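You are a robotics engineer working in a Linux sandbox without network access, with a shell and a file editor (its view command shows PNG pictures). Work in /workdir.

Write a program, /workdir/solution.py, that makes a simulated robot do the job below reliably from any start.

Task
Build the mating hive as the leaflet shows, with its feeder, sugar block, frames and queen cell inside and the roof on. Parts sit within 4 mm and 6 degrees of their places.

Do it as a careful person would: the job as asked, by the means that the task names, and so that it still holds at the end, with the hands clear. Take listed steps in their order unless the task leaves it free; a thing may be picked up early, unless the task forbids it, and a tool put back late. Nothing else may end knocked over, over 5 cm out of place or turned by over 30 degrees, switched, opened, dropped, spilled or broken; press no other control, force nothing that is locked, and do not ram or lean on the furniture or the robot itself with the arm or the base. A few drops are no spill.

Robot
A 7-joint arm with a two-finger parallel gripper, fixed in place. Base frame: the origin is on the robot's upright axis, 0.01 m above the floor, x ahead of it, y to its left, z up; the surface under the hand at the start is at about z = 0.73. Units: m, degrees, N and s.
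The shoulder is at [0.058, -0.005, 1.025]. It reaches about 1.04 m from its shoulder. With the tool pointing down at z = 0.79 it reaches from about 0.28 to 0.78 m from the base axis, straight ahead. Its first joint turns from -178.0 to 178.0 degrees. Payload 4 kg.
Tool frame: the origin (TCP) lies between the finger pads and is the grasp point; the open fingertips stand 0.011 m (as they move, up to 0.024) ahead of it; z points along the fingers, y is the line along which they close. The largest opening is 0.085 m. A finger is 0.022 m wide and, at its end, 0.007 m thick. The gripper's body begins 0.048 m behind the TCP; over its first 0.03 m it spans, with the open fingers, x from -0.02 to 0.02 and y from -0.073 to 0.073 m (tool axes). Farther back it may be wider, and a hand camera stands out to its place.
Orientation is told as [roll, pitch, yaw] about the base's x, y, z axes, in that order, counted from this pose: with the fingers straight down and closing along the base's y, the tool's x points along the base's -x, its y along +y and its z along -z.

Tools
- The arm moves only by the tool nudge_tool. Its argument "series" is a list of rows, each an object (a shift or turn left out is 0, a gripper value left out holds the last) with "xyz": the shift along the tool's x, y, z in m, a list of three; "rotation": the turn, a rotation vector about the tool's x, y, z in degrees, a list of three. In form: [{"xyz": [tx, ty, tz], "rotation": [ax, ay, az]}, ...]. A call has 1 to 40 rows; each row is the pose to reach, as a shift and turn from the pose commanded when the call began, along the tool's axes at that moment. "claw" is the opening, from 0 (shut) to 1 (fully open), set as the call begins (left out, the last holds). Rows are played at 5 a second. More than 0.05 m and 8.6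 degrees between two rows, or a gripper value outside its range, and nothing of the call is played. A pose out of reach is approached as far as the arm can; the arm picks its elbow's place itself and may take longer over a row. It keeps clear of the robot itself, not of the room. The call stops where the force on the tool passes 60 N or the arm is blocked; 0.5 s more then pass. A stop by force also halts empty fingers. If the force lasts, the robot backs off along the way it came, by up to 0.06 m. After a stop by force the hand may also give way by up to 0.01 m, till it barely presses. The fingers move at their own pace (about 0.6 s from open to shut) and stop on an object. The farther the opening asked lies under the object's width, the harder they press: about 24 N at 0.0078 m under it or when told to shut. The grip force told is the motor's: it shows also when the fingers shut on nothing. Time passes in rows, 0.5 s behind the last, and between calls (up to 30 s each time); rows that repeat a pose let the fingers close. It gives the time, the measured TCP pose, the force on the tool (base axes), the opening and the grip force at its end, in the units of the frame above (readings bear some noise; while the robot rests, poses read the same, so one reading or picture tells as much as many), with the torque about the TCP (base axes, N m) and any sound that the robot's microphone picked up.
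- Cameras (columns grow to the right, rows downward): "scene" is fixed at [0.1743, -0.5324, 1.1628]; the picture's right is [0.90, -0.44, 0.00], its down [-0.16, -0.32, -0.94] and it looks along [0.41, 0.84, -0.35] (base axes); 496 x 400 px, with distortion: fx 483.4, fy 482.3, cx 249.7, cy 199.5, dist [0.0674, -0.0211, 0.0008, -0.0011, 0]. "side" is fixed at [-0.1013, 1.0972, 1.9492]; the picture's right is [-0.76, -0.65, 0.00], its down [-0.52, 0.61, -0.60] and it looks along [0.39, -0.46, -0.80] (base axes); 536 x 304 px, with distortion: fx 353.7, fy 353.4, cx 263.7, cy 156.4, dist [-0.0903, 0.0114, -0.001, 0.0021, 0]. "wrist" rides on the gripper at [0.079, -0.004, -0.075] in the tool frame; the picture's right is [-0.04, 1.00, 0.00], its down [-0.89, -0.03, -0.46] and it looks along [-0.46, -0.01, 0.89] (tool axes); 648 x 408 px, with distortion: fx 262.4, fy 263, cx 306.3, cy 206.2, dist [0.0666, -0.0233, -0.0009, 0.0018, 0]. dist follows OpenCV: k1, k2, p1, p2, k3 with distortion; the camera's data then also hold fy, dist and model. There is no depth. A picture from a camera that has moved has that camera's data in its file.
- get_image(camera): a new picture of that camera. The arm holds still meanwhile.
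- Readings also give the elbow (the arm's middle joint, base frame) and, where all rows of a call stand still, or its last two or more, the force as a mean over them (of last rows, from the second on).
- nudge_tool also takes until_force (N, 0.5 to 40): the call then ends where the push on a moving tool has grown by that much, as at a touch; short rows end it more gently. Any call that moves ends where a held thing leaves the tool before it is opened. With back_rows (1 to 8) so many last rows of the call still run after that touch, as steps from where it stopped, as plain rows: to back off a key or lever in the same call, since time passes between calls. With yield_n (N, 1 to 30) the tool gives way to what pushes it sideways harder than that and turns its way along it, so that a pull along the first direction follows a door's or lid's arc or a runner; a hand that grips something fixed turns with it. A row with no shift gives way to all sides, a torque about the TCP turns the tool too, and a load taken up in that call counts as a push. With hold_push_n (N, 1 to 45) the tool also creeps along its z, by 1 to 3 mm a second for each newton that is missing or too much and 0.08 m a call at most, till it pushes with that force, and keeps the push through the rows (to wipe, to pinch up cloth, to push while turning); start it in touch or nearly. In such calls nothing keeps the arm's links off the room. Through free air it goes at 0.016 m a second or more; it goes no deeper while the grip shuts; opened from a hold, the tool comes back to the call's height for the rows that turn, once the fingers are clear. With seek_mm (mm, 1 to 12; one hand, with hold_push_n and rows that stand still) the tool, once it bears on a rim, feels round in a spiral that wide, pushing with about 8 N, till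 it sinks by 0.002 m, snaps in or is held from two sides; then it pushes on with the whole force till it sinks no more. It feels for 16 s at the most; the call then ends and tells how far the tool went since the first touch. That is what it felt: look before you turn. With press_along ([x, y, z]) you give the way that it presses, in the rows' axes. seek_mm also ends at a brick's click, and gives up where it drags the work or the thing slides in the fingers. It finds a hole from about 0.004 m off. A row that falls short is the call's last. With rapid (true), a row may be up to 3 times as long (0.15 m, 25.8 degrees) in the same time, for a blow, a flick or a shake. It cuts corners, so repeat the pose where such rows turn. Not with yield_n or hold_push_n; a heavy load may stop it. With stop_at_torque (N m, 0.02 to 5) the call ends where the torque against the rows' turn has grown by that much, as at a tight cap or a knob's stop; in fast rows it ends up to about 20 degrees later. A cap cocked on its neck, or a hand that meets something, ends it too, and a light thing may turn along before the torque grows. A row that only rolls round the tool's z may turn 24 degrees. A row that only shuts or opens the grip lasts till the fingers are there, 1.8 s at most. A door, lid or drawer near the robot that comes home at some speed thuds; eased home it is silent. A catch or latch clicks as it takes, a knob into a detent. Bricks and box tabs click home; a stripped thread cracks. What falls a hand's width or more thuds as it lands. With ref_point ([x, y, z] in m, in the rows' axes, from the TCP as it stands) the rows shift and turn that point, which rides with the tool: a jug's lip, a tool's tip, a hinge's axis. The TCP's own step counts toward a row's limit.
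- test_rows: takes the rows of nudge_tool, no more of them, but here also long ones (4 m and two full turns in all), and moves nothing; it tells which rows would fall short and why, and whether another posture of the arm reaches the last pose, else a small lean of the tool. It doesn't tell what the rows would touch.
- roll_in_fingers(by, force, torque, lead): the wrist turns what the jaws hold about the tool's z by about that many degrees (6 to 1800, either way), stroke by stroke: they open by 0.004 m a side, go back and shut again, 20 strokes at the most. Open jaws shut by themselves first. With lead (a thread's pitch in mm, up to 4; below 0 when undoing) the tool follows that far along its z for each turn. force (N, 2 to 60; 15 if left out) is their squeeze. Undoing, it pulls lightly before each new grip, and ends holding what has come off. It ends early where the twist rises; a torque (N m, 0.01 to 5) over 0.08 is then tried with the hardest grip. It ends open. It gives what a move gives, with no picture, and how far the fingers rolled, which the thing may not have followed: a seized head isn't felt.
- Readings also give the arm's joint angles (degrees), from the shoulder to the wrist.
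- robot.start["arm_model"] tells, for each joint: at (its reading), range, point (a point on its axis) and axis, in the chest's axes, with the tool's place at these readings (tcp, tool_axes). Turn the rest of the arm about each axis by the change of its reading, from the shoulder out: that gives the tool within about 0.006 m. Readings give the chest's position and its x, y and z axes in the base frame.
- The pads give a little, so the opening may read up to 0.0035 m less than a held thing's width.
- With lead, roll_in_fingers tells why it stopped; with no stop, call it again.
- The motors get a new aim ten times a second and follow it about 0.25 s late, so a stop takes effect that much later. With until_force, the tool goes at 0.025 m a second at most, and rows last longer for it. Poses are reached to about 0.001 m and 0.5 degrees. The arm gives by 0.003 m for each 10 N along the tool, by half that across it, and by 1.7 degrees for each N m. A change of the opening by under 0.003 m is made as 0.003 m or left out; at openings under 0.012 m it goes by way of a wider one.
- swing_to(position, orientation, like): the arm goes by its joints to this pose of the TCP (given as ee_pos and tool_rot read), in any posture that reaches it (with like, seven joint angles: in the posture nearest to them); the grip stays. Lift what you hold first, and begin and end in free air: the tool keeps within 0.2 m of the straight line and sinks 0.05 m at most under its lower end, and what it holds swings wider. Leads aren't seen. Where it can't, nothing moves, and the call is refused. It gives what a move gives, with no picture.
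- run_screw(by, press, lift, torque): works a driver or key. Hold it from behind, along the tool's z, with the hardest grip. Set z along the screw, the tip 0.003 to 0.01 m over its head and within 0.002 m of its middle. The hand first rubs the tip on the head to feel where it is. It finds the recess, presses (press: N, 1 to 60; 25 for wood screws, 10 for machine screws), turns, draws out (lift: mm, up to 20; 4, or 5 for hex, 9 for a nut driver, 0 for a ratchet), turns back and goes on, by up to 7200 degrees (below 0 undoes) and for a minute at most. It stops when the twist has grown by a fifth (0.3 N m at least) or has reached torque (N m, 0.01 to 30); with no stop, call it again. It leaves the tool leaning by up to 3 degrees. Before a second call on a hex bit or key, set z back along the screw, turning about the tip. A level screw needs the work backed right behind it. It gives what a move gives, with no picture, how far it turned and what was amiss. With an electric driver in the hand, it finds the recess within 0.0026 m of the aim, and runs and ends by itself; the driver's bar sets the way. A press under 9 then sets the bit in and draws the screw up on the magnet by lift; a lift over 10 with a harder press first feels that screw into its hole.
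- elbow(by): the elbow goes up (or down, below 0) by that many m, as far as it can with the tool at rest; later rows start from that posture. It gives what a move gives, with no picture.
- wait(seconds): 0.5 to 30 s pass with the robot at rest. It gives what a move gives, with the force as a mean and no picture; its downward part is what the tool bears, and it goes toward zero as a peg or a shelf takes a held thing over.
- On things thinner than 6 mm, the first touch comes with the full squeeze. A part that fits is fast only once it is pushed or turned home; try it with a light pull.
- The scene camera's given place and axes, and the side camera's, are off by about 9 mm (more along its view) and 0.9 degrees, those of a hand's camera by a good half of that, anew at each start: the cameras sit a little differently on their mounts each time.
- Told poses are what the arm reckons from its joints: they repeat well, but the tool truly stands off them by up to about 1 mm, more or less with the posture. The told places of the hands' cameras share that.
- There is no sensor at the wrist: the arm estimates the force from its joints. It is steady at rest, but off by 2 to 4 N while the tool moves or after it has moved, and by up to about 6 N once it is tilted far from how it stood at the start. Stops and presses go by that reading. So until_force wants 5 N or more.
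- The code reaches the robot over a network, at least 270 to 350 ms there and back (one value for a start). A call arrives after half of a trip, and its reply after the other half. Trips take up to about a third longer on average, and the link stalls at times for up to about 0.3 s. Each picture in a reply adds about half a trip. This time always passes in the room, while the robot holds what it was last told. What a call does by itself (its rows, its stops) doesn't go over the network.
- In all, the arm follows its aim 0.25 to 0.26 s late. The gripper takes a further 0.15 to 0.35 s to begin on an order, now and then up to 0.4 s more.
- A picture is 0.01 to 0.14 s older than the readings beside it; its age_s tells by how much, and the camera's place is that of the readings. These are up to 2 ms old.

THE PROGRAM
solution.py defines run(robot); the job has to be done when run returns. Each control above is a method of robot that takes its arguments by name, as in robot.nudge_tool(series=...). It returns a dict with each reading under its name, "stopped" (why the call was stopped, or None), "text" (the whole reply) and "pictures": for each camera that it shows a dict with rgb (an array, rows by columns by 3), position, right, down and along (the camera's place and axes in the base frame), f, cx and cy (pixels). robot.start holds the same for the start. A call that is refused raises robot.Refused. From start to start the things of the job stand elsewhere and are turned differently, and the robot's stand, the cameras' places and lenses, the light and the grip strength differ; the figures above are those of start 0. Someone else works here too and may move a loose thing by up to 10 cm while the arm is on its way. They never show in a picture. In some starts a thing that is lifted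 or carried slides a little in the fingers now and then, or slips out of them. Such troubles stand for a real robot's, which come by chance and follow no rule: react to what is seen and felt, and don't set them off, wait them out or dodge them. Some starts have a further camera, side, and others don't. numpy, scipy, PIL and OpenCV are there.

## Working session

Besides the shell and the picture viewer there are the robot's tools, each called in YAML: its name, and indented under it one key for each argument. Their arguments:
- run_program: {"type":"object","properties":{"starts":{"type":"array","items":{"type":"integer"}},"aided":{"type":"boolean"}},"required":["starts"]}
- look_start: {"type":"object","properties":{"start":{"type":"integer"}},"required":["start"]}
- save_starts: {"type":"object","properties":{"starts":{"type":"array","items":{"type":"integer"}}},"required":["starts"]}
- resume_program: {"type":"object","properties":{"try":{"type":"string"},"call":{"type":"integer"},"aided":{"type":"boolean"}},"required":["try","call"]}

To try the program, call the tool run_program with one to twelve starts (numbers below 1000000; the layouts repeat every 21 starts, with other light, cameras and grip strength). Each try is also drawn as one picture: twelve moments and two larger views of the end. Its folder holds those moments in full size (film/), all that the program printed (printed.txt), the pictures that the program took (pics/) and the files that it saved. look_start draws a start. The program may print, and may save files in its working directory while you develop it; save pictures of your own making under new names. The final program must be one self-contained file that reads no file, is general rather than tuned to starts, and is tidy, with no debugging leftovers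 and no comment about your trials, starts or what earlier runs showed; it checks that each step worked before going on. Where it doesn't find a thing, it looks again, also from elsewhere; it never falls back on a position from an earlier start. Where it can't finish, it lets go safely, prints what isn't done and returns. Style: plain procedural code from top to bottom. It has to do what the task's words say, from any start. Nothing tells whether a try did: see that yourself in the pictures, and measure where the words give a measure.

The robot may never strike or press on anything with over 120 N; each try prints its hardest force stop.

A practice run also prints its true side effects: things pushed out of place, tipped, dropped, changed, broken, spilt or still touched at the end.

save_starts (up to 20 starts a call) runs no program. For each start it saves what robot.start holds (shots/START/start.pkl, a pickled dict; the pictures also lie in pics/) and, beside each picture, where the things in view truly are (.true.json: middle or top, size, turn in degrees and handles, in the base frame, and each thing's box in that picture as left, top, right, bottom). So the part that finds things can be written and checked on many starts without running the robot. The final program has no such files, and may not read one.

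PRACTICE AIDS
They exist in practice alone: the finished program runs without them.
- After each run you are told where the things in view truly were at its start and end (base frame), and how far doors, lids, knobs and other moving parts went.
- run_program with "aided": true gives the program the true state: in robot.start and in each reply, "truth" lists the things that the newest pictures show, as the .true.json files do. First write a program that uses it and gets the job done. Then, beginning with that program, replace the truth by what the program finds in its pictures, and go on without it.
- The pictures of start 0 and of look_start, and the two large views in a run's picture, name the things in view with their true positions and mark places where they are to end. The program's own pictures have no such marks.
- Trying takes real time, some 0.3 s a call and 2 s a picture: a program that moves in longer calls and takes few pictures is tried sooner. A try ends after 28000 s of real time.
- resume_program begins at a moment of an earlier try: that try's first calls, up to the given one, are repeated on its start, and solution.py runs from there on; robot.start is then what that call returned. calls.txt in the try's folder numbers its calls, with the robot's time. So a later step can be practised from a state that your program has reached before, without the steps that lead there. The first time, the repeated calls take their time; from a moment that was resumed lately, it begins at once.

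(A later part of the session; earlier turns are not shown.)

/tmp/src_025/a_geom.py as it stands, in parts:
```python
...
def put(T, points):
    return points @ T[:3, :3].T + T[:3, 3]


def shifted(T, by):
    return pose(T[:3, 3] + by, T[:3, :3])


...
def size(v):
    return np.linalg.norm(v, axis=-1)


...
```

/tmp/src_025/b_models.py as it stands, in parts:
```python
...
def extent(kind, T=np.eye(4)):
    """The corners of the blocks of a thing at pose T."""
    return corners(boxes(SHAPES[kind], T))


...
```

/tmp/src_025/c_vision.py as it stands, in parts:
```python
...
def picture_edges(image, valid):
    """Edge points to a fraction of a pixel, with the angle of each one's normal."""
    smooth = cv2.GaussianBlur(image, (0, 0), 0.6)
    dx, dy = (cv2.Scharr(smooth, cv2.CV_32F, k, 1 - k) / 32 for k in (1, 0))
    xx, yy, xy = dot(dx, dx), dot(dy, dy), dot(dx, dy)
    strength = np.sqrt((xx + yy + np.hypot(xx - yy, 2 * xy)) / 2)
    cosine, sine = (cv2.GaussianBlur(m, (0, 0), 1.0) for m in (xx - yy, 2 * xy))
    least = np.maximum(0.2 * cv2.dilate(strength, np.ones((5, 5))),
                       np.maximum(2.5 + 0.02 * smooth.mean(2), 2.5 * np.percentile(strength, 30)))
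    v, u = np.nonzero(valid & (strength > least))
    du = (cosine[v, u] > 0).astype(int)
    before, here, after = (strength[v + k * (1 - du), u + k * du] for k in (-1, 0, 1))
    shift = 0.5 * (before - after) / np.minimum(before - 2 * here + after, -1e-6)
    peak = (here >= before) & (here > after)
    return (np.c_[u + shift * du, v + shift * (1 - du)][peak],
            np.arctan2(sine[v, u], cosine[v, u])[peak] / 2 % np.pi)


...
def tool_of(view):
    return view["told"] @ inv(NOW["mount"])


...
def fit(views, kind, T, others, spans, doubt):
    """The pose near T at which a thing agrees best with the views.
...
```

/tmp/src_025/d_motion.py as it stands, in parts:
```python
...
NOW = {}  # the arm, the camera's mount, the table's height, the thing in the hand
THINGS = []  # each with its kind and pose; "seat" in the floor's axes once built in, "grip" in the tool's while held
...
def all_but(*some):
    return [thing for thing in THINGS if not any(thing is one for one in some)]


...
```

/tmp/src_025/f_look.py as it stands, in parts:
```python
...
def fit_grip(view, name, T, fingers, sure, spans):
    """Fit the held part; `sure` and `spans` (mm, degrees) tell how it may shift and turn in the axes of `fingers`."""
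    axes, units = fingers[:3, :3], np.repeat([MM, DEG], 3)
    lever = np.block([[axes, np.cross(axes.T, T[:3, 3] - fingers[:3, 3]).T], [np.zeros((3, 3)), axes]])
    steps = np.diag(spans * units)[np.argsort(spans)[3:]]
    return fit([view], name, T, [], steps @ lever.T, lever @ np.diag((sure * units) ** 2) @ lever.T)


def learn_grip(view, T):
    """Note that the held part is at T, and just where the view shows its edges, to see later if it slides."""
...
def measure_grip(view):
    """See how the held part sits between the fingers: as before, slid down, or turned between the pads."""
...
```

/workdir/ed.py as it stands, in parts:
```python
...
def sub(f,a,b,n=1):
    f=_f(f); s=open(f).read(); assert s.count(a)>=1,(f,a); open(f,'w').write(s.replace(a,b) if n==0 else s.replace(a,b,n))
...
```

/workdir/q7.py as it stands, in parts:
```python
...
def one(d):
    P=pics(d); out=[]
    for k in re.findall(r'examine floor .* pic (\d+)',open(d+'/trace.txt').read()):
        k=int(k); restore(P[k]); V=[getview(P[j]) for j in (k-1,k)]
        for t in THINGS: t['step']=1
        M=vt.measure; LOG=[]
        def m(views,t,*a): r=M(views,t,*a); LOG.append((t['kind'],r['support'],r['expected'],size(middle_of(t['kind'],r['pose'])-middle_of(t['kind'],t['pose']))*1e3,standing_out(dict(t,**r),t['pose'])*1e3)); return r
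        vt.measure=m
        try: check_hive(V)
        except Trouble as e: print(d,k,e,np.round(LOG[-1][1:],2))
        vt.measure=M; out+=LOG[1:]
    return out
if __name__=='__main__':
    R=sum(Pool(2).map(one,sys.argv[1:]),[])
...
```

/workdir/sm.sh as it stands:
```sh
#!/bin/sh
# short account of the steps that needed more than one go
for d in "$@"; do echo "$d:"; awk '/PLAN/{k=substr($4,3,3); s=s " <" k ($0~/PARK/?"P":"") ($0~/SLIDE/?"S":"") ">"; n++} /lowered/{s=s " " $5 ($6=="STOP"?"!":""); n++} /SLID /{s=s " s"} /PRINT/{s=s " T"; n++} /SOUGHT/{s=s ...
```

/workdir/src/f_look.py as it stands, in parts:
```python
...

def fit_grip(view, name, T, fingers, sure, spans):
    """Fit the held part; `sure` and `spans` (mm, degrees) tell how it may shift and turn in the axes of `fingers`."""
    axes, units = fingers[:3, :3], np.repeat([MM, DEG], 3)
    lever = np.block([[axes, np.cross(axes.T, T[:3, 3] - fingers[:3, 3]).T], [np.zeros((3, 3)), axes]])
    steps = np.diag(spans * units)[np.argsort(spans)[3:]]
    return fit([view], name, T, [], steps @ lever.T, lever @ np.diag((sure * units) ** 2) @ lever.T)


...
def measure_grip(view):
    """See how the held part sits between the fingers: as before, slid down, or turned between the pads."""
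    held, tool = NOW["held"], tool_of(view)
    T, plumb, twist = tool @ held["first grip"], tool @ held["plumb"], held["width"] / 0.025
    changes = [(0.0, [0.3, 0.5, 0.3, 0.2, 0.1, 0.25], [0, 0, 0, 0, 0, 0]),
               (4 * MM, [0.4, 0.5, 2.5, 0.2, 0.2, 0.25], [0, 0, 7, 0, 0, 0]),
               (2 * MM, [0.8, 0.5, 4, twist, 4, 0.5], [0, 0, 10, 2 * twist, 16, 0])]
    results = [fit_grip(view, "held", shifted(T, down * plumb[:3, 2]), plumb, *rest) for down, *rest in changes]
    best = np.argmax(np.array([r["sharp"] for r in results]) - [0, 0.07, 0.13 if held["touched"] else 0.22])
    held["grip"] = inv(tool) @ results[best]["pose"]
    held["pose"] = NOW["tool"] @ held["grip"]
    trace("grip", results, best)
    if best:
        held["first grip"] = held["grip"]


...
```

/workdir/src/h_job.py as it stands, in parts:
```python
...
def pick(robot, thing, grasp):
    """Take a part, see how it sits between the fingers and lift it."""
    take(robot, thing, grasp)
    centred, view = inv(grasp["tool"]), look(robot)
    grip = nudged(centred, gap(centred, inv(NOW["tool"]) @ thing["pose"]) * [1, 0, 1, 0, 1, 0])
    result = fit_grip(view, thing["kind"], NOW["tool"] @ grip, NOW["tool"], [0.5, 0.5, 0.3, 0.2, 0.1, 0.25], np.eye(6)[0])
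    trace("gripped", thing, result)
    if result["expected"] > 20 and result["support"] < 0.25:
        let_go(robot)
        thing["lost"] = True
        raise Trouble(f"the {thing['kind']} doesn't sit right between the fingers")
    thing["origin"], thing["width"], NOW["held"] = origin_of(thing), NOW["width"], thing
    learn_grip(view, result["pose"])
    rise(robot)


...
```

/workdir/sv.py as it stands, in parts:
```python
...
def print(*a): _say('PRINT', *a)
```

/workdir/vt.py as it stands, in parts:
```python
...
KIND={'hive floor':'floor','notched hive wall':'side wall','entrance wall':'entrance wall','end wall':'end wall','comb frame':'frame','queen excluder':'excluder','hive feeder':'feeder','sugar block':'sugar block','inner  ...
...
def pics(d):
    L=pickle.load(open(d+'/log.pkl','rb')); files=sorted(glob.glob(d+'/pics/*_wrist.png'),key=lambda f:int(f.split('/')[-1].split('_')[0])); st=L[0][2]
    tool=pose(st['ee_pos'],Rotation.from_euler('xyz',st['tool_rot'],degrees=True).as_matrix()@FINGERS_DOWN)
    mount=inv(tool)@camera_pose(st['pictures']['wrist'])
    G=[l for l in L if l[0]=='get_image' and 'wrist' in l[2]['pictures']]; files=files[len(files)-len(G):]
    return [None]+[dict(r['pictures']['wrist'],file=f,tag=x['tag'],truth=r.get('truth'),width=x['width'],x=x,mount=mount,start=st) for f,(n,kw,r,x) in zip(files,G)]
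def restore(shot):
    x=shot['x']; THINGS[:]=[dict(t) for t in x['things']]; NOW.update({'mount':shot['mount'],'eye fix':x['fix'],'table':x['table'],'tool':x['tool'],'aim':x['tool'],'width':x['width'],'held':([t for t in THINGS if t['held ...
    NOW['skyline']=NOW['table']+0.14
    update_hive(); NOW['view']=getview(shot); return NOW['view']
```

View /workdir/v/a.png

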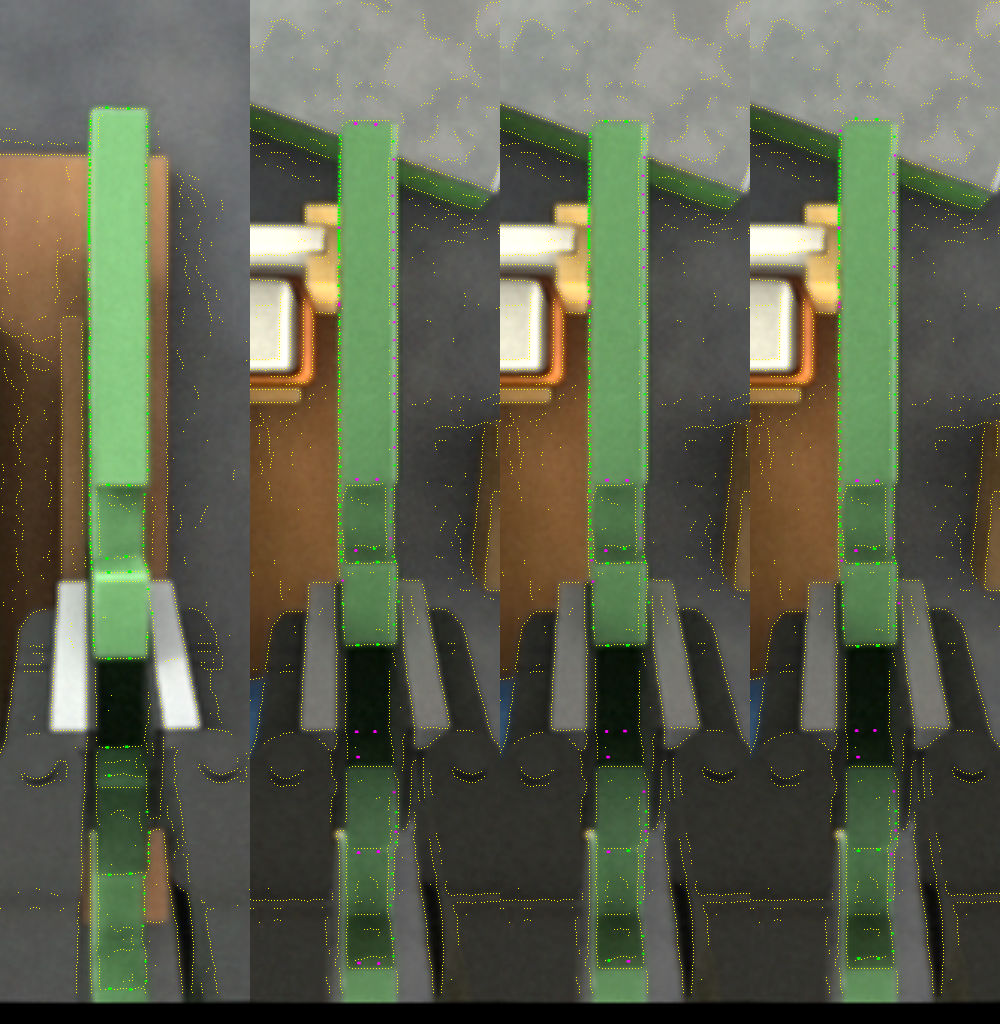

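```bash
cd /workdir && cat > g3.py <<'E'
from vt import *
from multiprocessing import Pool
np.set_printoptions(precision=1,floatmode='fixed')
INV={v:k for k,v in KIND.items()}
LAST={}
def trace(w,*a): LAST['a']=a
import vt; vt.trace=trace
def one(d):
    try: P=pics(d)
    except Exception: return []
    out=[]; h=None; import re; LOW=re.findall(r'pic (\d+)\n.* lowered',open(d+'/trace.txt').read())
    for k in range(1,len(P)-1):
        s=P[k]; H=[t for t in s['x']['things'] if t['held']]; N=[t for t in P[k+1]['x']['things'] if t['held']]
        if not H and not N: continue
        v=restore(s); tool=tool_of(v)
        if not H:
            h=dict(N[0]); NOW['held']=h; learn_grip(v,tool@h['grip']); base=None; LAST['a']=([],0); ep=k
        else:
            THINGS[:]=[t for t in THINGS if not t['held']]+[h]
            NOW['held']=h; h['touched']=h['touched'] or ('%d'%k in LOW); measure_grip(v)
        E=tool@h['grip']; e=extent(h['kind']); c=put(E,(e.max(0)+e.min(0))/2)
        T=[t for t in s['truth'] or [] if t['name']==INV[h['kind']]]
        if not T: continue
        t=min(T,key=lambda t:size(np.array(t['centre'])-c))
        err=(c-np.array(t['centre']))@E[:3,:3]*1e3
        if size(err)>40: continue
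        if base is None: base=err
        et=np.degrees(np.arccos(min(1,E[2,2])))
        if H: out.append((d[5:].replace('_start','/'),k,h['kind'],err-base,et,t['tilt'],[round(r['sharp'],2) for r in LAST['a'][0]],LAST['a'][1],h['width'],ep))
    return out
if __name__=='__main__':
    R=sum(Pool(2).map(one,sys.argv[1:],1),[])
    bad=[r for r in R if size(r[3])>2.5 or abs(r[4]-r[5])>1.6]; seen=set()
    for r in bad:
        if (r[0],r[9]) not in seen: print(r[0],r[1],r[2][:8],'w%d'%(r[8]*1e3),r[3],'%.1f/%d'%(r[4],r[5]),*r[6],r[7],'x%d'%sum((b[0],b[9])==(r[0],r[9]) for b in bad))
        seen.add((r[0],r[9]))
    print(len(R),len(bad),'episodes',len(seen),np.bincount([r[7] for r in R]))
E
time python g3.py runs/01[457]_* runs/02[05]_* > /tmp/g_base.txt; cat /tmp/g_base.txt
```

```text
014/44 26 sugar bl w36 [-2.1 -1.4  0.7] 0.2/0 0.87 0.87 0.87 0 x3
014/44 62 side wal w8 [-2.6 -0.7 -0.0] 0.4/0 0.73 0.73 0.73 0 x1
014/47 58 entrance w8 [-0.2 -1.5 -2.9] 0.3/2 0.6 0.7 0.77 2 x9
014/47 205 roof w79 [-0.7  0.2  0.9] 0.3/4 0.54 0.55 0.6 0 x5
014/48 141 queen ce w20 [-0.7 -0.1 -1.8] 0.2/3 0.54 0.62 0.64 1 x4
014/49 57 side wal w9 [ 1.7 -2.4 -0.2] 0.2/0 0.6 0.61 0.61 0 x3
014/49 80 side wal w9 [ 1.7 -1.6 -1.0] 0.4/0 0.53 0.56 0.58 0 x2
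014/50 65 side wal w50 [1.3 1.0 1.0] 0.2/2 0.4 0.37 0.44 0 x2
014/53 59 side wal w50 [ 2.5 -0.8 -0.2] 0.2/0 0.5 0.5 0.52 0 x1
014/53 76 side wal w8 [2.3 0.6 0.9] 0.4/0 0.53 0.53 0.55 0 x1
014/54 112 frame w18 [ 0.9 -0.8  0.1] 0.1/2 0.69 0.71 0.71 0 x3
015/55 14 feeder w2 [-0.6 -2.5 -0.3] 14.9/15 0.81 0.81 0.81 0 x1
015/55 50 side wal w8 [-1.9 -1.7 -0.5] 6.6/7 0.7 0.71 0.71 0 x2
015/55 59 side wal w8 [-2.3 -2.2 -0.7] 0.4/0 0.6 0.6 0.6 0 x2
015/55 125 queen ce w20 [-2.2  0.0 -3.2] 3.3/1 0.31 0.33 0.47 2 x1
015/56 43 entrance w9 [-0.2  0.0 -2.7] 0.5/0 0.68 0.75 0.76 1 x2
015/57 105 cover w50 [-0.2 -2.5  1.2] 0.2/0 0.73 0.73 0.73 0 x1
015/57 140 roof w20 [ 1.4 -1.9 -0.9] 0.1/0 0.81 0.81 0.81 0 x1
015/58 35 end wall w9 [0.6 4.8 0.2] 5.9/0 0.5 0.62 0.74 2 x1
015/60 44 entrance w9 [0.6 4.4 0.9] 4.4/0 0.51 0.49 0.7 2 x1
015/60 62 side wal w50 [ 0.4  2.8 -5.4] 0.6/0 0.4 0.46 0.57 2 x1
015/61 44 entrance w9 [-0.1  2.6 -2.0] 3.0/0 0.67 0.68 0.81 2 x1
015/62 44 entrance w9 [-0.4 -1.7  1.9] 0.5/0 0.45 0.48 0.59 2 x1
015/64 69 side wal w8 [-1.8 -0.4  1.8] 1.0/2 0.64 0.74 0.77 1 x11
015/64 94 side wal w8 [-0.5  0.0  0.2] 1.1/3 0.57 0.63 0.7 0 x12
015/65 61 side wal w8 [ 0.0 -0.0 -2.2] 1.0/3 0.46 0.55 0.62 2 x6
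017/75 44 entrance w8 [1.0 0.4 2.1] 1.8/0 0.56 0.57 0.76 2 x1
017/77 67 end wall w8 [ 0.6 -4.5 -3.6] 4.3/0 0.43 0.41 0.56 2 x1
017/81 35 end wall w9 [ 0.1  5.7 -5.5] 4.5/0 0.45 0.46 0.65 2 x1
017/81 44 entrance w8 [ 0.0  2.0 -1.8] 2.1/0 0.61 0.62 0.77 2 x1
017/83 129 bung w33 [ 0.5 -0.2  0.1] 0.1/2 0.67 0.7 0.71 0 x4
020/103 133 queen ce w20 [-0.8  1.2 -2.2] 0.1/1 0.51 0.58 0.6 1 x5
020/107 35 end wall w8 [ 0.2 -5.2  2.7] 5.4/0 0.46 0.47 0.6 2 x1
020/107 44 entrance w8 [-0.6  5.7  2.5] 6.3/0 0.54 0.54 0.67 2 x1
020/109 35 end wall w9 [ 1.1  1.4 -0.6] 1.8/0 0.42 0.48 0.62 2 x1
020/111 44 entrance w8 [-0.8  6.8  2.7] 6.0/0 0.46 0.47 0.6 2 x1
020/91 36 end wall w8 [ 0.4  0.2 -2.9] 0.2/0 0.6 0.7 0.71 1 x1
020/91 44 entrance w8 [-0.5 -1.8 -1.9] 1.9/0 0.56 0.6 0.73 2 x2
020/91 80 side wal w8 [-2.0  1.2 -8.0] 0.1/2 0.46 0.53 0.58 1 x37
020/92 23 sugar bl w36 [2.6 1.2 0.7] 0.3/0 0.92 0.92 0.92 0 x1
020/98 14 feeder w46 [-0.0  0.2 -0.1] 179.9/0 0.92 0.92 0.94 0 x3
020/98 20 feeder w46 [ 0.4  0.0 -0.1] 179.9/0 0.93 0.94 0.94 0 x3
020/98 26 feeder w46 [ 0.0 -0.4 -0.1] 178.0/2 0.26 0.14 0.91 2 x4
020/98 33 feeder w46 [ 0.2  1.6 -4.0] 172.1/2 0.08 0.15 0.45 2 x3
020/98 39 feeder w46 [-0.4  2.2 -4.2] 170.9/3 0.06 0.09 0.45 2 x3
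020/98 50 feeder w46 [-0.9  1.4 -1.2] 96.1/88 0.05 0.14 0.5 2 x6
020/98 59 feeder w46 [ 0.1  0.5 -0.4] 179.9/0 0.92 0.92 0.93 0 x3
020/98 65 feeder w46 [-0.4  3.8 -8.5] 165.4/4 0.05 0.1 0.42 2 x41
020/98 109 feeder w46 [-1.2  2.1 -1.9] 95.1/88 0.15 0.41 0.57 2 x6
020/98 130 feeder w46 [-0.8  0.2 -0.8] 179.8/0 0.96 0.95 0.96 0 x3
020/98 148 feeder w46 [-0.1 -0.1 -0.4] 179.8/0 0.95 0.95 0.96 0 x3
020/98 166 feeder w46 [ 0.5  0.4 -0.0] 179.5/0 0.94 0.94 0.94 0 x3
020/98 172 feeder w46 [-0.4  4.3 -3.6] 90.1/88 0.33 0.38 0.54 0 x4
025/126 127 queen ce w20 [-1.1 -0.3 -2.4] 0.3/0 0.47 0.51 0.52 0 x1
025/129 38 end wall w8 [ 1.0 -8.7  7.3] 10.1/0 0.47 0.5 0.66 2 x1
025/129 49 end wall w8 [  0.6 -10.7   5.4] 11.1/0 0.53 0.54 0.68 2 x1
025/129 68 entrance w8 [-0.3 -2.4 -1.8] 1.7/0 0.42 0.66 0.75 2 x2
025/129 84 side wal w8 [-0.3  0.1  5.4] 0.3/1 0.56 0.57 0.53 0 x23
025/131 36 sugar bl w36 [ 0.7  1.5 -1.0] 2.6/0 0.53 0.58 0.72 2 x1
025/137 37 end wall w8 [-0.6 -2.5 -2.2] 1.2/0 0.66 0.68 0.8 2 x2
025/98 130 bung w33 [-1.3 -1.3  0.7] 2.3/0 0.44 0.49 0.58 2 x1
3502 253 episodes 61 [3306  125   71]
real	4m10.206s
user	7m55.613s
sys	0m12.370s
```

```bash
cd /workdir && cat ed.py && python - <<'E'
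from ed import *
sub('f','''    return fit([view], name, T, [], steps @ lever.T,''','''    return fit([view], name, T, others, steps @ lever.T,''')
sub('f','def fit_grip(view, name, T, fingers, sure, spans):','def fit_grip(view, name, T, others, fingers, sure, spans):')
sub('f','''    results = [fit_grip(view, "held", shifted(T, down * plumb[:3, 2]), plumb, *rest) for down, *rest in changes]''','''    results = [fit_grip(view, "held", shifted(T, down * plumb[:3, 2]), all_but(held), plumb, *rest)
               for down, *rest in changes]''')
sub('h','''    result = fit_grip(view, thing["kind"], NOW["tool"] @ grip, NOW["tool"], [0.5, 0.5, 0.3, 0.2, 0.1, 0.25], np.eye(6)[0])''','''    result = fit_grip(view, thing["kind"], NOW["tool"] @ grip, [], NOW["tool"],
                      [0.5, 0.5, 0.3, 0.2, 0.1, 0.25], [1, 0, 0, 0, 0, 0])''')
E
R=$(ls -d runs/01[457]_* runs/02[05]_* | grep -v 020_start98); echo $R > /tmp/R; time python g3.py $R > /tmp/g_v1.txt; diff <(grep -v 020/98 /tmp/g_base.txt | cut -d' ' -f1,2) <(cut -d' ' -f1,2 /tmp/g_v1.txt) | grep '^>' | cut -c3- | while read l; do grep "^$l " /tmp/g_v1.txt; done; grep -c . /tmp/g_v1.txt; grep -E "end wall|entrance" /tmp/g_v1.txt
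```

```text
import re,glob
def _f(f): return glob.glob('/workdir/src/%s_*.py'%f)[0] if len(f)==1 else f
def sub(f,a,b,n=1):
    f=_f(f); s=open(f).read(); assert s.count(a)>=1,(f,a); open(f,'w').write(s.replace(a,b) if n==0 else s.replace(a,b,n))
def fn(f,name,new):
    f=_f(f); s=open(f).read(); m=re.search(r'^(@\S+\n)?def %s\(.*?(?=\n\n\n|\n*\Z)'%name,s,re.S|re.M); assert m,name
    open(f,'w').write((s[:m.start()]+new.strip('\n')+s[m.end():]).replace('\n'*6,'\n'*3))
020/103 125 queen ce w20 [-0.7  1.0 -2.4] 0.3/1 0.54 0.62 0.49 1 x11
020/115 168 queen ce w20 [ 1.2 -0.7  0.8] 1.6/0 0.53 0.59 0.76 2 x1
020/91 45 entrance w8 [ 0.2 -1.6 -2.0] 1.0/0 0.52 0.64 0.77 2 x1
025/124 47 entrance w9 [ 0.5  2.6 -3.3] 3.0/0 0.62 0.62 0.76 2 x1
3376 155 episodes 31 [3205  133   38]
32
014/47 58 entrance w8 [-0.2 -1.5 -2.9] 0.3/2 0.6 0.7 0.77 2 x9
015/56 43 entrance w9 [-0.2  0.0 -2.7] 0.5/0 0.68 0.75 0.76 1 x2
017/77 67 end wall w8 [ 0.5 -4.1 -3.8] 4.0/0 0.64 0.53 0.79 2 x1
020/91 36 end wall w8 [ 0.4  0.1 -2.8] 0.2/0 0.59 0.74 0.75 1 x1
020/91 45 entrance w8 [ 0.2 -1.6 -2.0] 1.0/0 0.52 0.64 0.77 2 x1
025/124 47 entrance w9 [ 0.5  2.6 -3.3] 3.0/0 0.62 0.62 0.76 2 x1
real	4m59.282s
user	9m36.970s
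sys	0m12.020s
```

```bash
cd /workdir && cp src/c_vision.py /tmp/c_vision.bak && sed -i 's/np.maximum(2.5 + 0.02 \* smooth.mean(2), 2.5 \* np.percentile(strength, 30)))/np.maximum(5 + 0.03 * smooth.mean(2), 4 * np.percentile(strength, 30)))/' src/c_vision.py && time python g3.py $(cat /tmp/R) > /tmp/g_v3.txt; cp /tmp/c_vision.bak src/c_vision.py; cat /tmp/g_v3.txt
```

```text
014/44 26 sugar bl w36 [-2.1 -1.4  0.7] 0.2/0 0.87 0.87 0.87 0 x3
014/44 62 side wal w8 [-2.6 -0.7 -0.0] 0.4/0 0.72 0.72 0.72 0 x1
014/47 16 feeder w46 [-1.9 -1.5 -0.9] 0.3/0 0.62 0.69 0.7 1 x1
014/47 58 entrance w8 [-0.2 -1.5 -2.9] 0.3/2 0.6 0.7 0.77 2 x9
014/47 205 roof w79 [-1.0  0.2  0.9] 0.3/4 0.67 0.67 0.68 0 x5
014/48 141 queen ce w20 [-0.7 -0.1 -1.8] 0.2/3 0.53 0.61 0.63 1 x4
014/49 57 side wal w9 [ 1.7 -2.4 -0.2] 0.2/0 0.56 0.56 0.56 0 x3
014/49 80 side wal w9 [ 1.7 -1.6 -1.0] 0.4/0 0.53 0.54 0.57 0 x2
014/50 65 side wal w50 [1.3 1.0 1.0] 0.2/2 0.54 0.55 0.57 0 x2
014/53 59 side wal w50 [ 2.5 -0.5 -0.4] 0.2/0 0.63 0.66 0.67 0 x1
014/53 76 side wal w8 [2.3 0.6 0.9] 0.4/0 0.5 0.5 0.54 0 x1
014/54 67 side wal w50 [ 0.7 -2.8 -0.6] 2.2/3 0.38 0.38 0.5 0 x1
014/54 112 frame w18 [ 0.9 -0.8  0.1] 0.1/2 0.69 0.7 0.7 0 x3
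015/55 14 feeder w2 [-0.6 -2.5 -0.3] 14.9/15 0.81 0.81 0.81 0 x1
015/55 50 side wal w8 [-1.8 -1.7 -0.5] 6.6/7 0.69 0.69 0.7 0 x2
015/55 59 side wal w8 [-2.2 -2.2 -0.8] 0.4/0 0.59 0.58 0.57 0 x2
015/56 43 entrance w9 [-0.2  0.0 -2.7] 0.5/0 0.68 0.75 0.76 1 x2
015/57 105 cover w50 [-0.2 -2.5  1.2] 0.2/0 0.73 0.73 0.73 0 x1
015/57 140 roof w20 [ 1.4 -1.9 -0.9] 0.1/0 0.81 0.81 0.81 0 x1
015/64 69 side wal w8 [-1.8 -0.4  1.9] 1.0/2 0.64 0.75 0.77 1 x12
015/64 97 side wal w8 [-0.3  0.2  2.6] 3.5/5 0.63 0.74 0.76 1 x9
015/65 61 side wal w8 [-0.3  0.0 -1.4] 0.1/3 0.47 0.51 0.57 0 x5
017/77 67 end wall w8 [ 0.5 -4.1 -3.8] 4.0/0 0.64 0.53 0.79 2 x1
017/83 129 bung w33 [ 0.6 -0.2  0.1] 0.1/2 0.68 0.71 0.72 0 x4
020/103 125 queen ce w20 [-0.8  1.0 -2.5] 0.3/1 0.53 0.63 0.66 1 x13
020/91 36 end wall w8 [ 0.4  0.1 -2.7] 0.2/0 0.59 0.74 0.75 1 x1
020/91 45 entrance w8 [ 0.2 -1.6 -2.0] 1.0/0 0.54 0.58 0.77 2 x1
020/91 80 side wal w8 [-2.2  1.2 -6.1] 0.1/2 0.45 0.53 0.58 1 x48
020/92 23 sugar bl w36 [2.6 1.2 0.7] 0.3/0 0.92 0.92 0.92 0 x1
025/124 47 entrance w9 [ 0.5  2.6 -3.3] 3.0/0 0.62 0.62 0.76 2 x1
025/126 127 queen ce w20 [-1.1 -0.3 -2.4] 0.3/0 0.53 0.59 0.61 0 x2
025/129 84 side wal w8 [-0.2  0.1  5.3] 0.3/1 0.54 0.53 0.56 0 x24
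025/98 129 bung w33 [-2.5 -0.3 -1.0] 0.2/0 0.5 0.58 0.69 1 x1
3387 168 episodes 33 [3202  141   44]
real	4m41.196s
user	9m2.632s
sys	0m9.983s
```

```bash
cd /workdir && for r in $(cat /tmp/R); do ./sm.sh $r | grep -E '!.*!' | sed "s|^|${r#runs/} |" | cut -c1-230; done
```

```text
014_start47   97  <sugP> 0.5 0.5! <sug> 41.7 s -0.0!
014_start47   229  <ent> s 95.2! 95.0! 94.9! 94.7! 95.2 92.2! T s 9.1 -0.1 <ent> s 89.0 1.0
014_start47   310  <sid> s 99.0! s 94.9! s 99.1! 88.5 1.0
014_start49   536  <roo> 16.2! 16.5! 15.4! 16.2! s 16.3! 16.6! T 0.6 0.2 <roo> 8.2 0.6
014_start53   460  <que> 15.5 7.7! 14.8 7.2! 15.7 7.6! 15.2 0.1
014_start54   242  <sid> 94.7! 93.4 s 92.9 s 95.2 s 96.1! 96.2! T s 22.4! s 10.1 0.9 <sid> s 88.2 s -0.2
015_start56   449  <que> 15.3 8.2! 15.6 7.9! 15.4 -0.2
015_start57   439  <que> 15.0 9.0! 15.4 9.1! 15.6 0.6
015_start64   394  <sid> 98.8! s 94.2! s 97.3 s 98.1 s 95.4 s 98.6 T 9.8 1.2 <sid> 93.7 92.7 s 92.5 91.8 s 101.5! 88.8 -1.3
015_start66   435  <que> 15.7 8.4! 14.4 8.5! 15.4 0.8
017_start84   449  <roo> s 22.9! 7.8 2.1!
020_start103   457  <que> s 15.2 7.0! 15.5 6.1! 14.5 s 6.5! 15.1 6.0! 14.9 -1.9
020_start109   393  <bun> 5.1! 5.1! 4.2 3.8
020_start91   516  <sid> s 88.4 81.0! 86.3 s 88.3! 86.3 73.0! s 86.3 80.9! 86.4 65.8! s 114.5 T T 88.7 83.5! 87.8 s 63.9! 86.7 39.2! s 87.2 26.8! 87.1 s 21.8! 86.6 -0.3 T SK <sid> 87.4 0.2
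020_start92   462  <que> 15.2 8.1! 14.8 8.4! s 14.1 7.2! 15.1 7.6! 15.4 7.2! 15.9 -0.1
025_start129   422  <sid> 100.2! s s 110.4! s 98.3 s 88.3 s 87.4! 87.0 67.7! s 86.6 s 66.8! T 9.7 7.0! <sid> 86.4 0.6
```

```bash
cd /workdir && cat src/e_plan.py
```

```text
# ---------------------------------------------------------------- the leaflet's steps and the grips (mm)

STEPS = [("feeder", 75.5, 0, 16), ("sugar block", 75.5, 0, 20),
         ("end wall", 104.85, 0, 16), ("entrance wall", -104.85, 0, 16),
         ("side wall", 0, 59.95, 16), ("side wall", 0, -59.95, 16),
         ("frame", -74.8, 0, 28.1), ("frame", -38.8, 0, 28.1), ("frame", -2.9, 0, 28.1),
         ("excluder", 28.0, 0, 28.1), ("cover", 0, 0, 116),
         ("bung", 71.8, 0, 116.4), ("queen cell", -57.2, 0, 94.5), ("roof", 0, 0, 108.4)]
GATES = {"feeder": 22.4, "sugar block": 74, "frame": 116, "excluder": 116}  # where a part meets the hive, if not at 122
GUIDES = {"sugar block": "feeder", "frame": "side wall", "excluder": "side wall", "bung": "cover", "queen cell": "cover"}


def grip_on(heading, width, low, top, x=0.0, y=0.0, play=7.0, ledge=100.0, tilt=60, cost=0.0):
    """A pinch along `heading` (degrees) on the stretch from `low` to `top`, over a ledge of that half width."""
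    return dict(heading=heading * DEG, width=width * MM, low=low * MM, top=top * MM, place=np.array([x, y]) * MM,
                play=play * MM, ledge=ledge * MM, tilt=tilt, cost=cost)


GRIPS = {
    "feeder": [grip_on(0, 47.2, 32, 58)]
              + [grip_on(90, 2.9, 42, 58, y=side * 41.15, tilt=30, cost=8) for side in (1, -1)],
    "sugar block": [grip_on(0, 37, 57, 72), grip_on(90, 72, 57, 72, play=6, cost=2),
                    grip_on(0, 37, 45, 72, cost=-1), grip_on(90, 72, 45, 72, play=6)],
    "end wall": [grip_on(0, 9.2, 79, 100)],
    "entrance wall": [grip_on(0, 9.2, 79, 100)],
    "side wall": [grip_on(90, 9.4, 68, 95), grip_on(0, 50.4, 91, 100, x=-3.9, play=3, ledge=4.7, tilt=40, cost=5)],
    "frame": [grip_on(0, 18.2, 73.6, 92)],
    "excluder": [grip_on(0, 12.4, 73.6, 92)],
    "cover": [grip_on(0, 50.2, 7.5, 22), grip_on(90, 16, 7.5, 22)],
    "bung": [grip_on(heading, 33.8, 7.5, 20) for heading in range(0, 180, 30)],
    "queen cell": [grip_on(heading, 21, 29, 42) for heading in range(0, 180, 30)],
    "roof": [grip_on(90, 20.2, 43, 65), grip_on(0, 79, 43, 65, play=3, cost=1)],
    "floor": [grip_on(heading, 27, 96, 120, x, y) for heading, x, y in grid([0, 90], [-102.4, 102.4], [-57.5, 57.5])],
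}

# Pinches that set a toppled part upright: axis, width, middle and the fingers' angles about the axis.
ALL_ROUND = range(0, 360, 10)
WALL_FACES = [(0, 9.2, (0, y, z), ALL_ROUND[::2]) for y, z in grid([-40, 0, 40], [10, 50, 90]) if (y, z) != (0, 50)]
LUGS = [(2, 9.7, (3 * face, 66 * end, 82.7), face * (90 + end * np.arange(0, 46, 15)))
        for face, end in grid([1, -1], [1, -1])]
TURNING_GRIPS = {
    "feeder": [(0, 47.2, (0, 0, 29), ALL_ROUND)] + [(2, 58, (0, y, 29), ALL_ROUND) for y in (35, -35)],
    "sugar block": [(axis, width, (0, 0, 36), ALL_ROUND) for axis, width in enumerate((37, 72, 72))],
    "end wall": WALL_FACES,
    "entrance wall": WALL_FACES,
    "side wall": [(0, 50.4, (-3.9, side * y, z), side * np.array(tilts)) for side in (1, -1)
                  for y, z, tilts in ((9.2, 95.7, (130, 140, 150)), (3, 102.5, (90,)))]
                 + [(1, 9.4, (x, 0, z), ALL_ROUND[::2]) for x, z in grid([-80, 0, 80], [14, 78])],
    "frame": LUGS + [(0, width, (0, end * y, z), ALL_ROUND[::2]) for end in (1, -1)
                     for width, y, z in ((18.2, 50, 78), (12.6, 47, 15))],
    "excluder": LUGS + [(0, width, (0, end * y, z), ALL_ROUND[::2]) for end in (1, -1)
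                        for width, y, z in ((12.4, 50, 78), (4.4, 42, 15))],
    "bung": [(1, 33.8, (0, 0, z), ALL_ROUND) for z in (13, 7)],
    "queen cell": [(1, 21, (0, 0, z), ALL_ROUND) for z in (34, 29)],
}
RELEASE = 3 * MM
HOVER = 13 * MM


@functools.cache
def grasps(kind, toppled=False):
    """Tool poses in a part's axes, tilted about the line along which the fingers close."""
    found = []
    for grip, flip in itertools.product(GRIPS[kind], (0, np.pi)):
        for tilt in np.arange(-grip["tilt"], grip["tilt"] + 1, 5) * DEG:
            axes = spin([0, 0, grip["heading"] + flip + np.pi / 2]) @ spin([0, tilt, 0]) @ FINGERS_DOWN
            middle = np.r_[grip["place"], (grip["low"] + grip["top"]) / 2]
            tip = grip["low"] + min(0.011 * abs(np.sin(tilt)), grip["ledge"] * abs(np.tan(tilt)))
            ahead = (middle[2] - tip) / np.cos(tilt) - fingertip(grip["width"])
            cost = grip["cost"] + abs(tilt) / (12 * DEG) + (tilt / (30 * DEG)) ** 2 + 4 * max(-axes[2, 0], 0)
            if axes[2, 0] > -0.8:
                found.append(dict(grip, tool=pose(middle + ahead * axes[:, 2], axes), cost=cost))
    found += [dict(grasp, play=2.5 * MM, cost=grasp["cost"] + 5) for grasp in found if grasp["play"] > 5 * MM]
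    pinches = TURNING_GRIPS.get(kind, []) if toppled or kind not in SLOTS else []
    for (axis, width, middle, tilts), flip in itertools.product(pinches, (1, -1)):
        for tilt in tilts:
            across = flip * np.eye(3)[axis]
            fingers = spin(flip * tilt * DEG * across) @ np.eye(3)[axis - 1]
            ahead = min(width / 8, 6) * MM - fingertip(width * MM)
            tool = pose(np.array(middle) * MM + ahead * fingers, np.c_[np.cross(across, fingers), across, fingers])
            found.append(dict(width=width * MM, play=(3 if kind in SLOTS else 6) * MM, tool=tool, cost=14))
    own = boxes(SHAPES[kind], np.eye(4))
    return [dict(grasp, corners=put(grasp["tool"], corners(carried(grasp["width"])))) for grasp in found
            if room_along([grasp["tool"]], carried(grasp["width"])[8:], own) > 3 * MM]


# ---------------------------------------------------------------- choosing grips and places

def place_on(base, seat, gate=0.0):
    """A place for a part: its pose in the axes of `base` (None: on the table), and how deep it sinks into it."""
    return dict(base=base, seat=seat, gate=gate)


def pose_of(place):
    return place["base"]["pose"] @ place["seat"] if place["base"] else place["seat"]


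def hive_places(step, both_ways=False):
    """The places of a step's part in the hive, one for each way round that it may sit."""
    kind, *position = step
    count = 12 if kind in ROUND else 2 if both_ways else symmetries(kind, np.eye(4))
    return [place_on(all_of("floor")[0], upright(np.array(position) * MM, 2 * np.pi * k / count),
                     (GATES.get(kind, 122) - position[2]) * MM) for k in range(count)]


def slot_places(kind):
    """The places of a part in the stand."""
    return [place_on(stand, upright(slot, yaw), 0.0215)
            for stand in all_of("stand") for slot in slots_for(kind) for yaw in (0, np.pi)]


def effort(tools, lift, limit=0.95):
    """What it costs the arm to take these tool poses and to lift them straight up."""
    worst = np.maximum(strain(tools), strain(tools + lift * np.outer([0, 0, 1, 0], [0, 0, 0, 1])))
    level = np.maximum(tools[..., 2, 2] + 0.35, 0)
    return np.where((worst < limit) & (level < 0.5), 3 * worst ** 2 + 80 * level, np.inf)


def tightness(way, width, obstacles, least=MM):
    """What it costs that the hand passes close to other things on this way."""
    hand = carried(width)
    fingers, body = room_along(way, hand[:4], obstacles), room_along(way, hand[4:], obstacles)
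    if fingers < least or body < least + 2 * MM:
        return np.inf
    return 2 * max(1 - fingers / (6 * MM), 0) + 4 * max(1 - body / (15 * MM), 0)


def approach(T, width):
    """The way of the empty hand from above the things on the table to T, at last along its own axis."""
    back = -T[:3, 2]
    if back[2] > 0.35:
        return way_out(T, carried(width), back)[::-1]
    return way_out(shifted(T, 0.06 * back), carried(width))[::-1] + [shifted(T, 0.03 * back), T]


def pick_cost(thing, T, grasp):
    tool, opening = T @ grasp["tool"], grasp["width"] + 2 * grasp["play"]
    obstacles = boxes_of(all_but(thing))
    lift = way_out(tool, carried(grasp["width"], thing["kind"], inv(grasp["tool"])))
    return tightness(approach(tool, opening), opening, obstacles) + tightness(lift, grasp["width"], obstacles)


def place_cost(thing, T, grasp, obstacles, least=MM):
    lift = way_out(T @ grasp["tool"], carried(grasp["width"], thing["kind"], inv(grasp["tool"])))
    return tightness(lift, grasp["width"] + 2 * RELEASE, obstacles, least)


def efforts_at(options, places):
    """The arm's effort for each place (rows) and each of these grasps (columns); none if the table is in the way."""
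    tools = np.array([grasp["tool"] for grasp in options])
    hands = np.array([grasp["corners"] for grasp in options])
    return np.array([np.where((hands @ pose_of(place)[2, :3]).min(1) + pose_of(place)[2, 3] > NOW["table"],
                              effort(pose_of(place) @ tools, place["gate"] + HOVER), np.inf) for place in places])


def cheapest_route(costs, goals, regrips):
    """The cheapest chain of (stop, grasp) from stop 0 to one of the goals; empty if there is none."""
    remaining, route, stop = np.full(len(costs), np.inf), [], 0
    remaining[goals] = 0
    for _ in range(regrips):
        remaining = np.minimum(remaining, (costs + (costs + remaining[:, None]).min(0)).min(1) + 12)
    onward = costs + remaining[:, None]
    while stop not in goals:
        totals = costs[stop] + onward.min(0)
        if totals.min() == np.inf:
            return []
        grasp = np.argmin(totals)
        route += [(stop, grasp), (stop := np.argmin(onward[:, grasp]), grasp)]
    return route


def best_move(thing, origin, places, spots=(), sliding=False):
    """The first move on the cheapest way of a thing from `origin` to one of the places; None if there is none.

    On the way it may be put down at some of the spots, for a new grip."""
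    stops, goals = [origin, *places, *spots], range(1, 1 + len(places))
    options = grasps(thing["kind"], thing["pose"][2, 2] < 0.98)
    costs = np.array([g["cost"] for g in options]) / 2 + efforts_at(options, stops)
    costs += [[stop.get("crowding", 0)] for stop in stops]
    costs[0] += [4 * thing.get("failed", []).count((g["width"], g["play"])) for g in options]
    positions = np.array([pose_of(stop)[:3, 3] for stop in stops])
    staying = boxes_of([t for t in all_but(thing) if not (sliding and ("seat" in t or t["kind"] == "floor"))])
    best, checked = None, set()
    for attempt in range(800):
        route = cheapest_route(costs, goals, 3 if spots else 0)
        if checked.issuperset(route) or best and attempt > 60:
            break
        for stop, grasp in set(route) - checked:
            checked.add((stop, grasp))
            pair = thing, pose_of(stops[stop]), options[grasp]
            costs[stop, grasp] += place_cost(*pair, staying) if stop in goals else pick_cost(*pair)
            if stop > goals[-1] and costs[stop, grasp] == np.inf:
                costs[goals.stop:][size(positions[goals.stop:] - positions[stop]) < 0.05] += 0.1
        cost = sum(costs[pair] for pair in route) + 6 * (len(route) - 2)
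        if cost < (best["cost"] if best else np.inf):
            best = dict(thing=thing, grasp=options[route[0][1]], origin=origin, place=stops[route[1][0]],
                        cost=cost, parking=len(route) > 2)
    return best


def origin_of(thing):
    """The place where a thing is now."""
    for base, gate in [(t, 0.0215) for t in all_of("stand")] + [(t, 0.006) for t in all_of("plug block")] + [
            (t, 0.106) for t in all_of("floor")]:
        seat, bottom = inv(base["pose"]) @ thing["pose"], SHAPES[base["kind"]][0]
        if (np.abs(seat[:2, 3] - bottom["middle"][:2]) < bottom["half"][:2]).all() and seat[2, 3] > 4 * MM:
            return place_on(base, seat, gate)
    return place_on(None, thing["pose"], 0.01)


def on_table(points):
    """Whether each set of points lies where the table is known to be."""
    return (points[..., :2] @ NOW["table edges"][:, :2].T + NOW["table edges"][:, 2] < 0).all((-1, -2))


def parking_places(thing):
    """Free places where a part could be put down for a new grip."""
    kind, toppled = thing["kind"], thing["pose"][2, 2] < 0.9
    slots = slot_places(kind) + [p for step in STEPS if step[0] == kind == "side wall" for p in hive_places(step, True)]
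    plates, others = boxes_of([t for t in all_but(thing) if t["kind"] in SLOTS])[1:], boxes_of(all_but(thing))[1:]
    places = [p for p in slots if clearance(boxes(SHAPES[kind], pose_of(p)), plates) > 2 * MM]
    spots = grid(*[np.arange(-1, 1, 0.045 if toppled else 0.03)] * 2, [NOW["table"]])
    for rest in rests(kind)[kind in SLOTS:None if toppled and kind in TURNING_GRIPS else 1]:
        rest = shifted(rest, -middle_of(kind, rest) * [1, 1, 0])
        yaws = np.arange(0, 360 if toppled else 360 / symmetries(kind, rest), 30) * DEG
        for spot, yaw in itertools.product(spots[on_table(spots[:, None])], yaws):
            T = upright(spot, yaw) @ rest
            room = clearance(boxes(SHAPES[kind], T), others, 0.08)
            if room > 0.018 and on_table(spot + 0.6 * (extent(kind, T) - spot)):
                places.append(dict(place_on(None, T, 0.01), crowding=2 - room / 0.04))
    return places


def move_for(step, parking=False):
    """The cheapest first move of a part of this step toward its place; None if there is none."""
    moves = [best_move(thing, origin_of(thing), hive_places(step), parking_places(thing) if parking else [])
             for thing in all_of(step[0]) if "seat" not in thing]
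    return min(filter(None, moves), key=lambda move: move["cost"], default=None)


def best_slide(floor, way):
    """The cheapest grip by which the hive can be slid along this way; None if there is none."""
    moves = []
    for part in [floor] + [t for t in THINGS if "seat" in t and (t["kind"] == "cover" or "wall" in t["kind"])]:
        places = [place_on(None, T @ part.get("seat", np.eye(4))) for T in way]
        move = best_move(part, places[0], places[-1:], sliding=True)
        if move and strain(np.array([pose_of(p) for p in places]) @ move["grasp"]["tool"]).max() < 0.95:
            moves.append(dict(move, way=way))
    return min(moves, key=lambda move: move["cost"], default=None)


def best_shift(steps):
    """The shortest slide of the hive that brings these steps within reach; None if there is none."""
    floor = all_of("floor")[0]
    start, rows = floor["pose"], boxes([block(-149.5, 125, -80, 80, 1, 150)], np.eye(4))
    obstacles = boxes_of([t for t in all_but(floor) if "seat" not in t])[1:]
    shifts = grid(*[np.arange(-8, 9) * 0.015] * 2, [0], [0], [0], np.arange(-10, 11) * 9 * DEG)
    try:
        for shift in shifts[np.argsort(size(shifts * [1, 1, 0, 0, 0, 0.1]))][1:]:
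            way = [nudged(start, shift * share) for share in np.linspace(0, 1, 9)]
            relocate(floor, way[-1])
            least = min(0.012, room_along(way[:1], rows, obstacles) - MM)
            if (on_table(put(way[-1], 0.7 * corners(rows))) and room_along(way[::-2], rows, obstacles) > least
                    and all(efforts_at(grasps(step[0]), hive_places(step)).min() < 1.5 for step in steps)
                    and move_for(steps[0])):
                relocate(floor, start)
                if move := best_slide(floor, way):
                    return move
    finally:
        relocate(floor, start)
    return None


def next_move(steps):
    """The next move toward the first of these steps: straight, by a new grip, or with the hive drawn nearer."""
    move = move_for(steps[0])
    if move and move["cost"] < 16:
        return move
    return move_for(steps[0], parking=True) or move or best_shift(steps)


def steps_in_order():
    """The leaflet's steps, of the two side walls the farther one first."""
    steps = list(STEPS)
    steps[4:6] = sorted(steps[4:6], key=lambda step: -size(pose_of(hive_places(step)[0])[:3, 3] - SHOULDER))
    return steps
```

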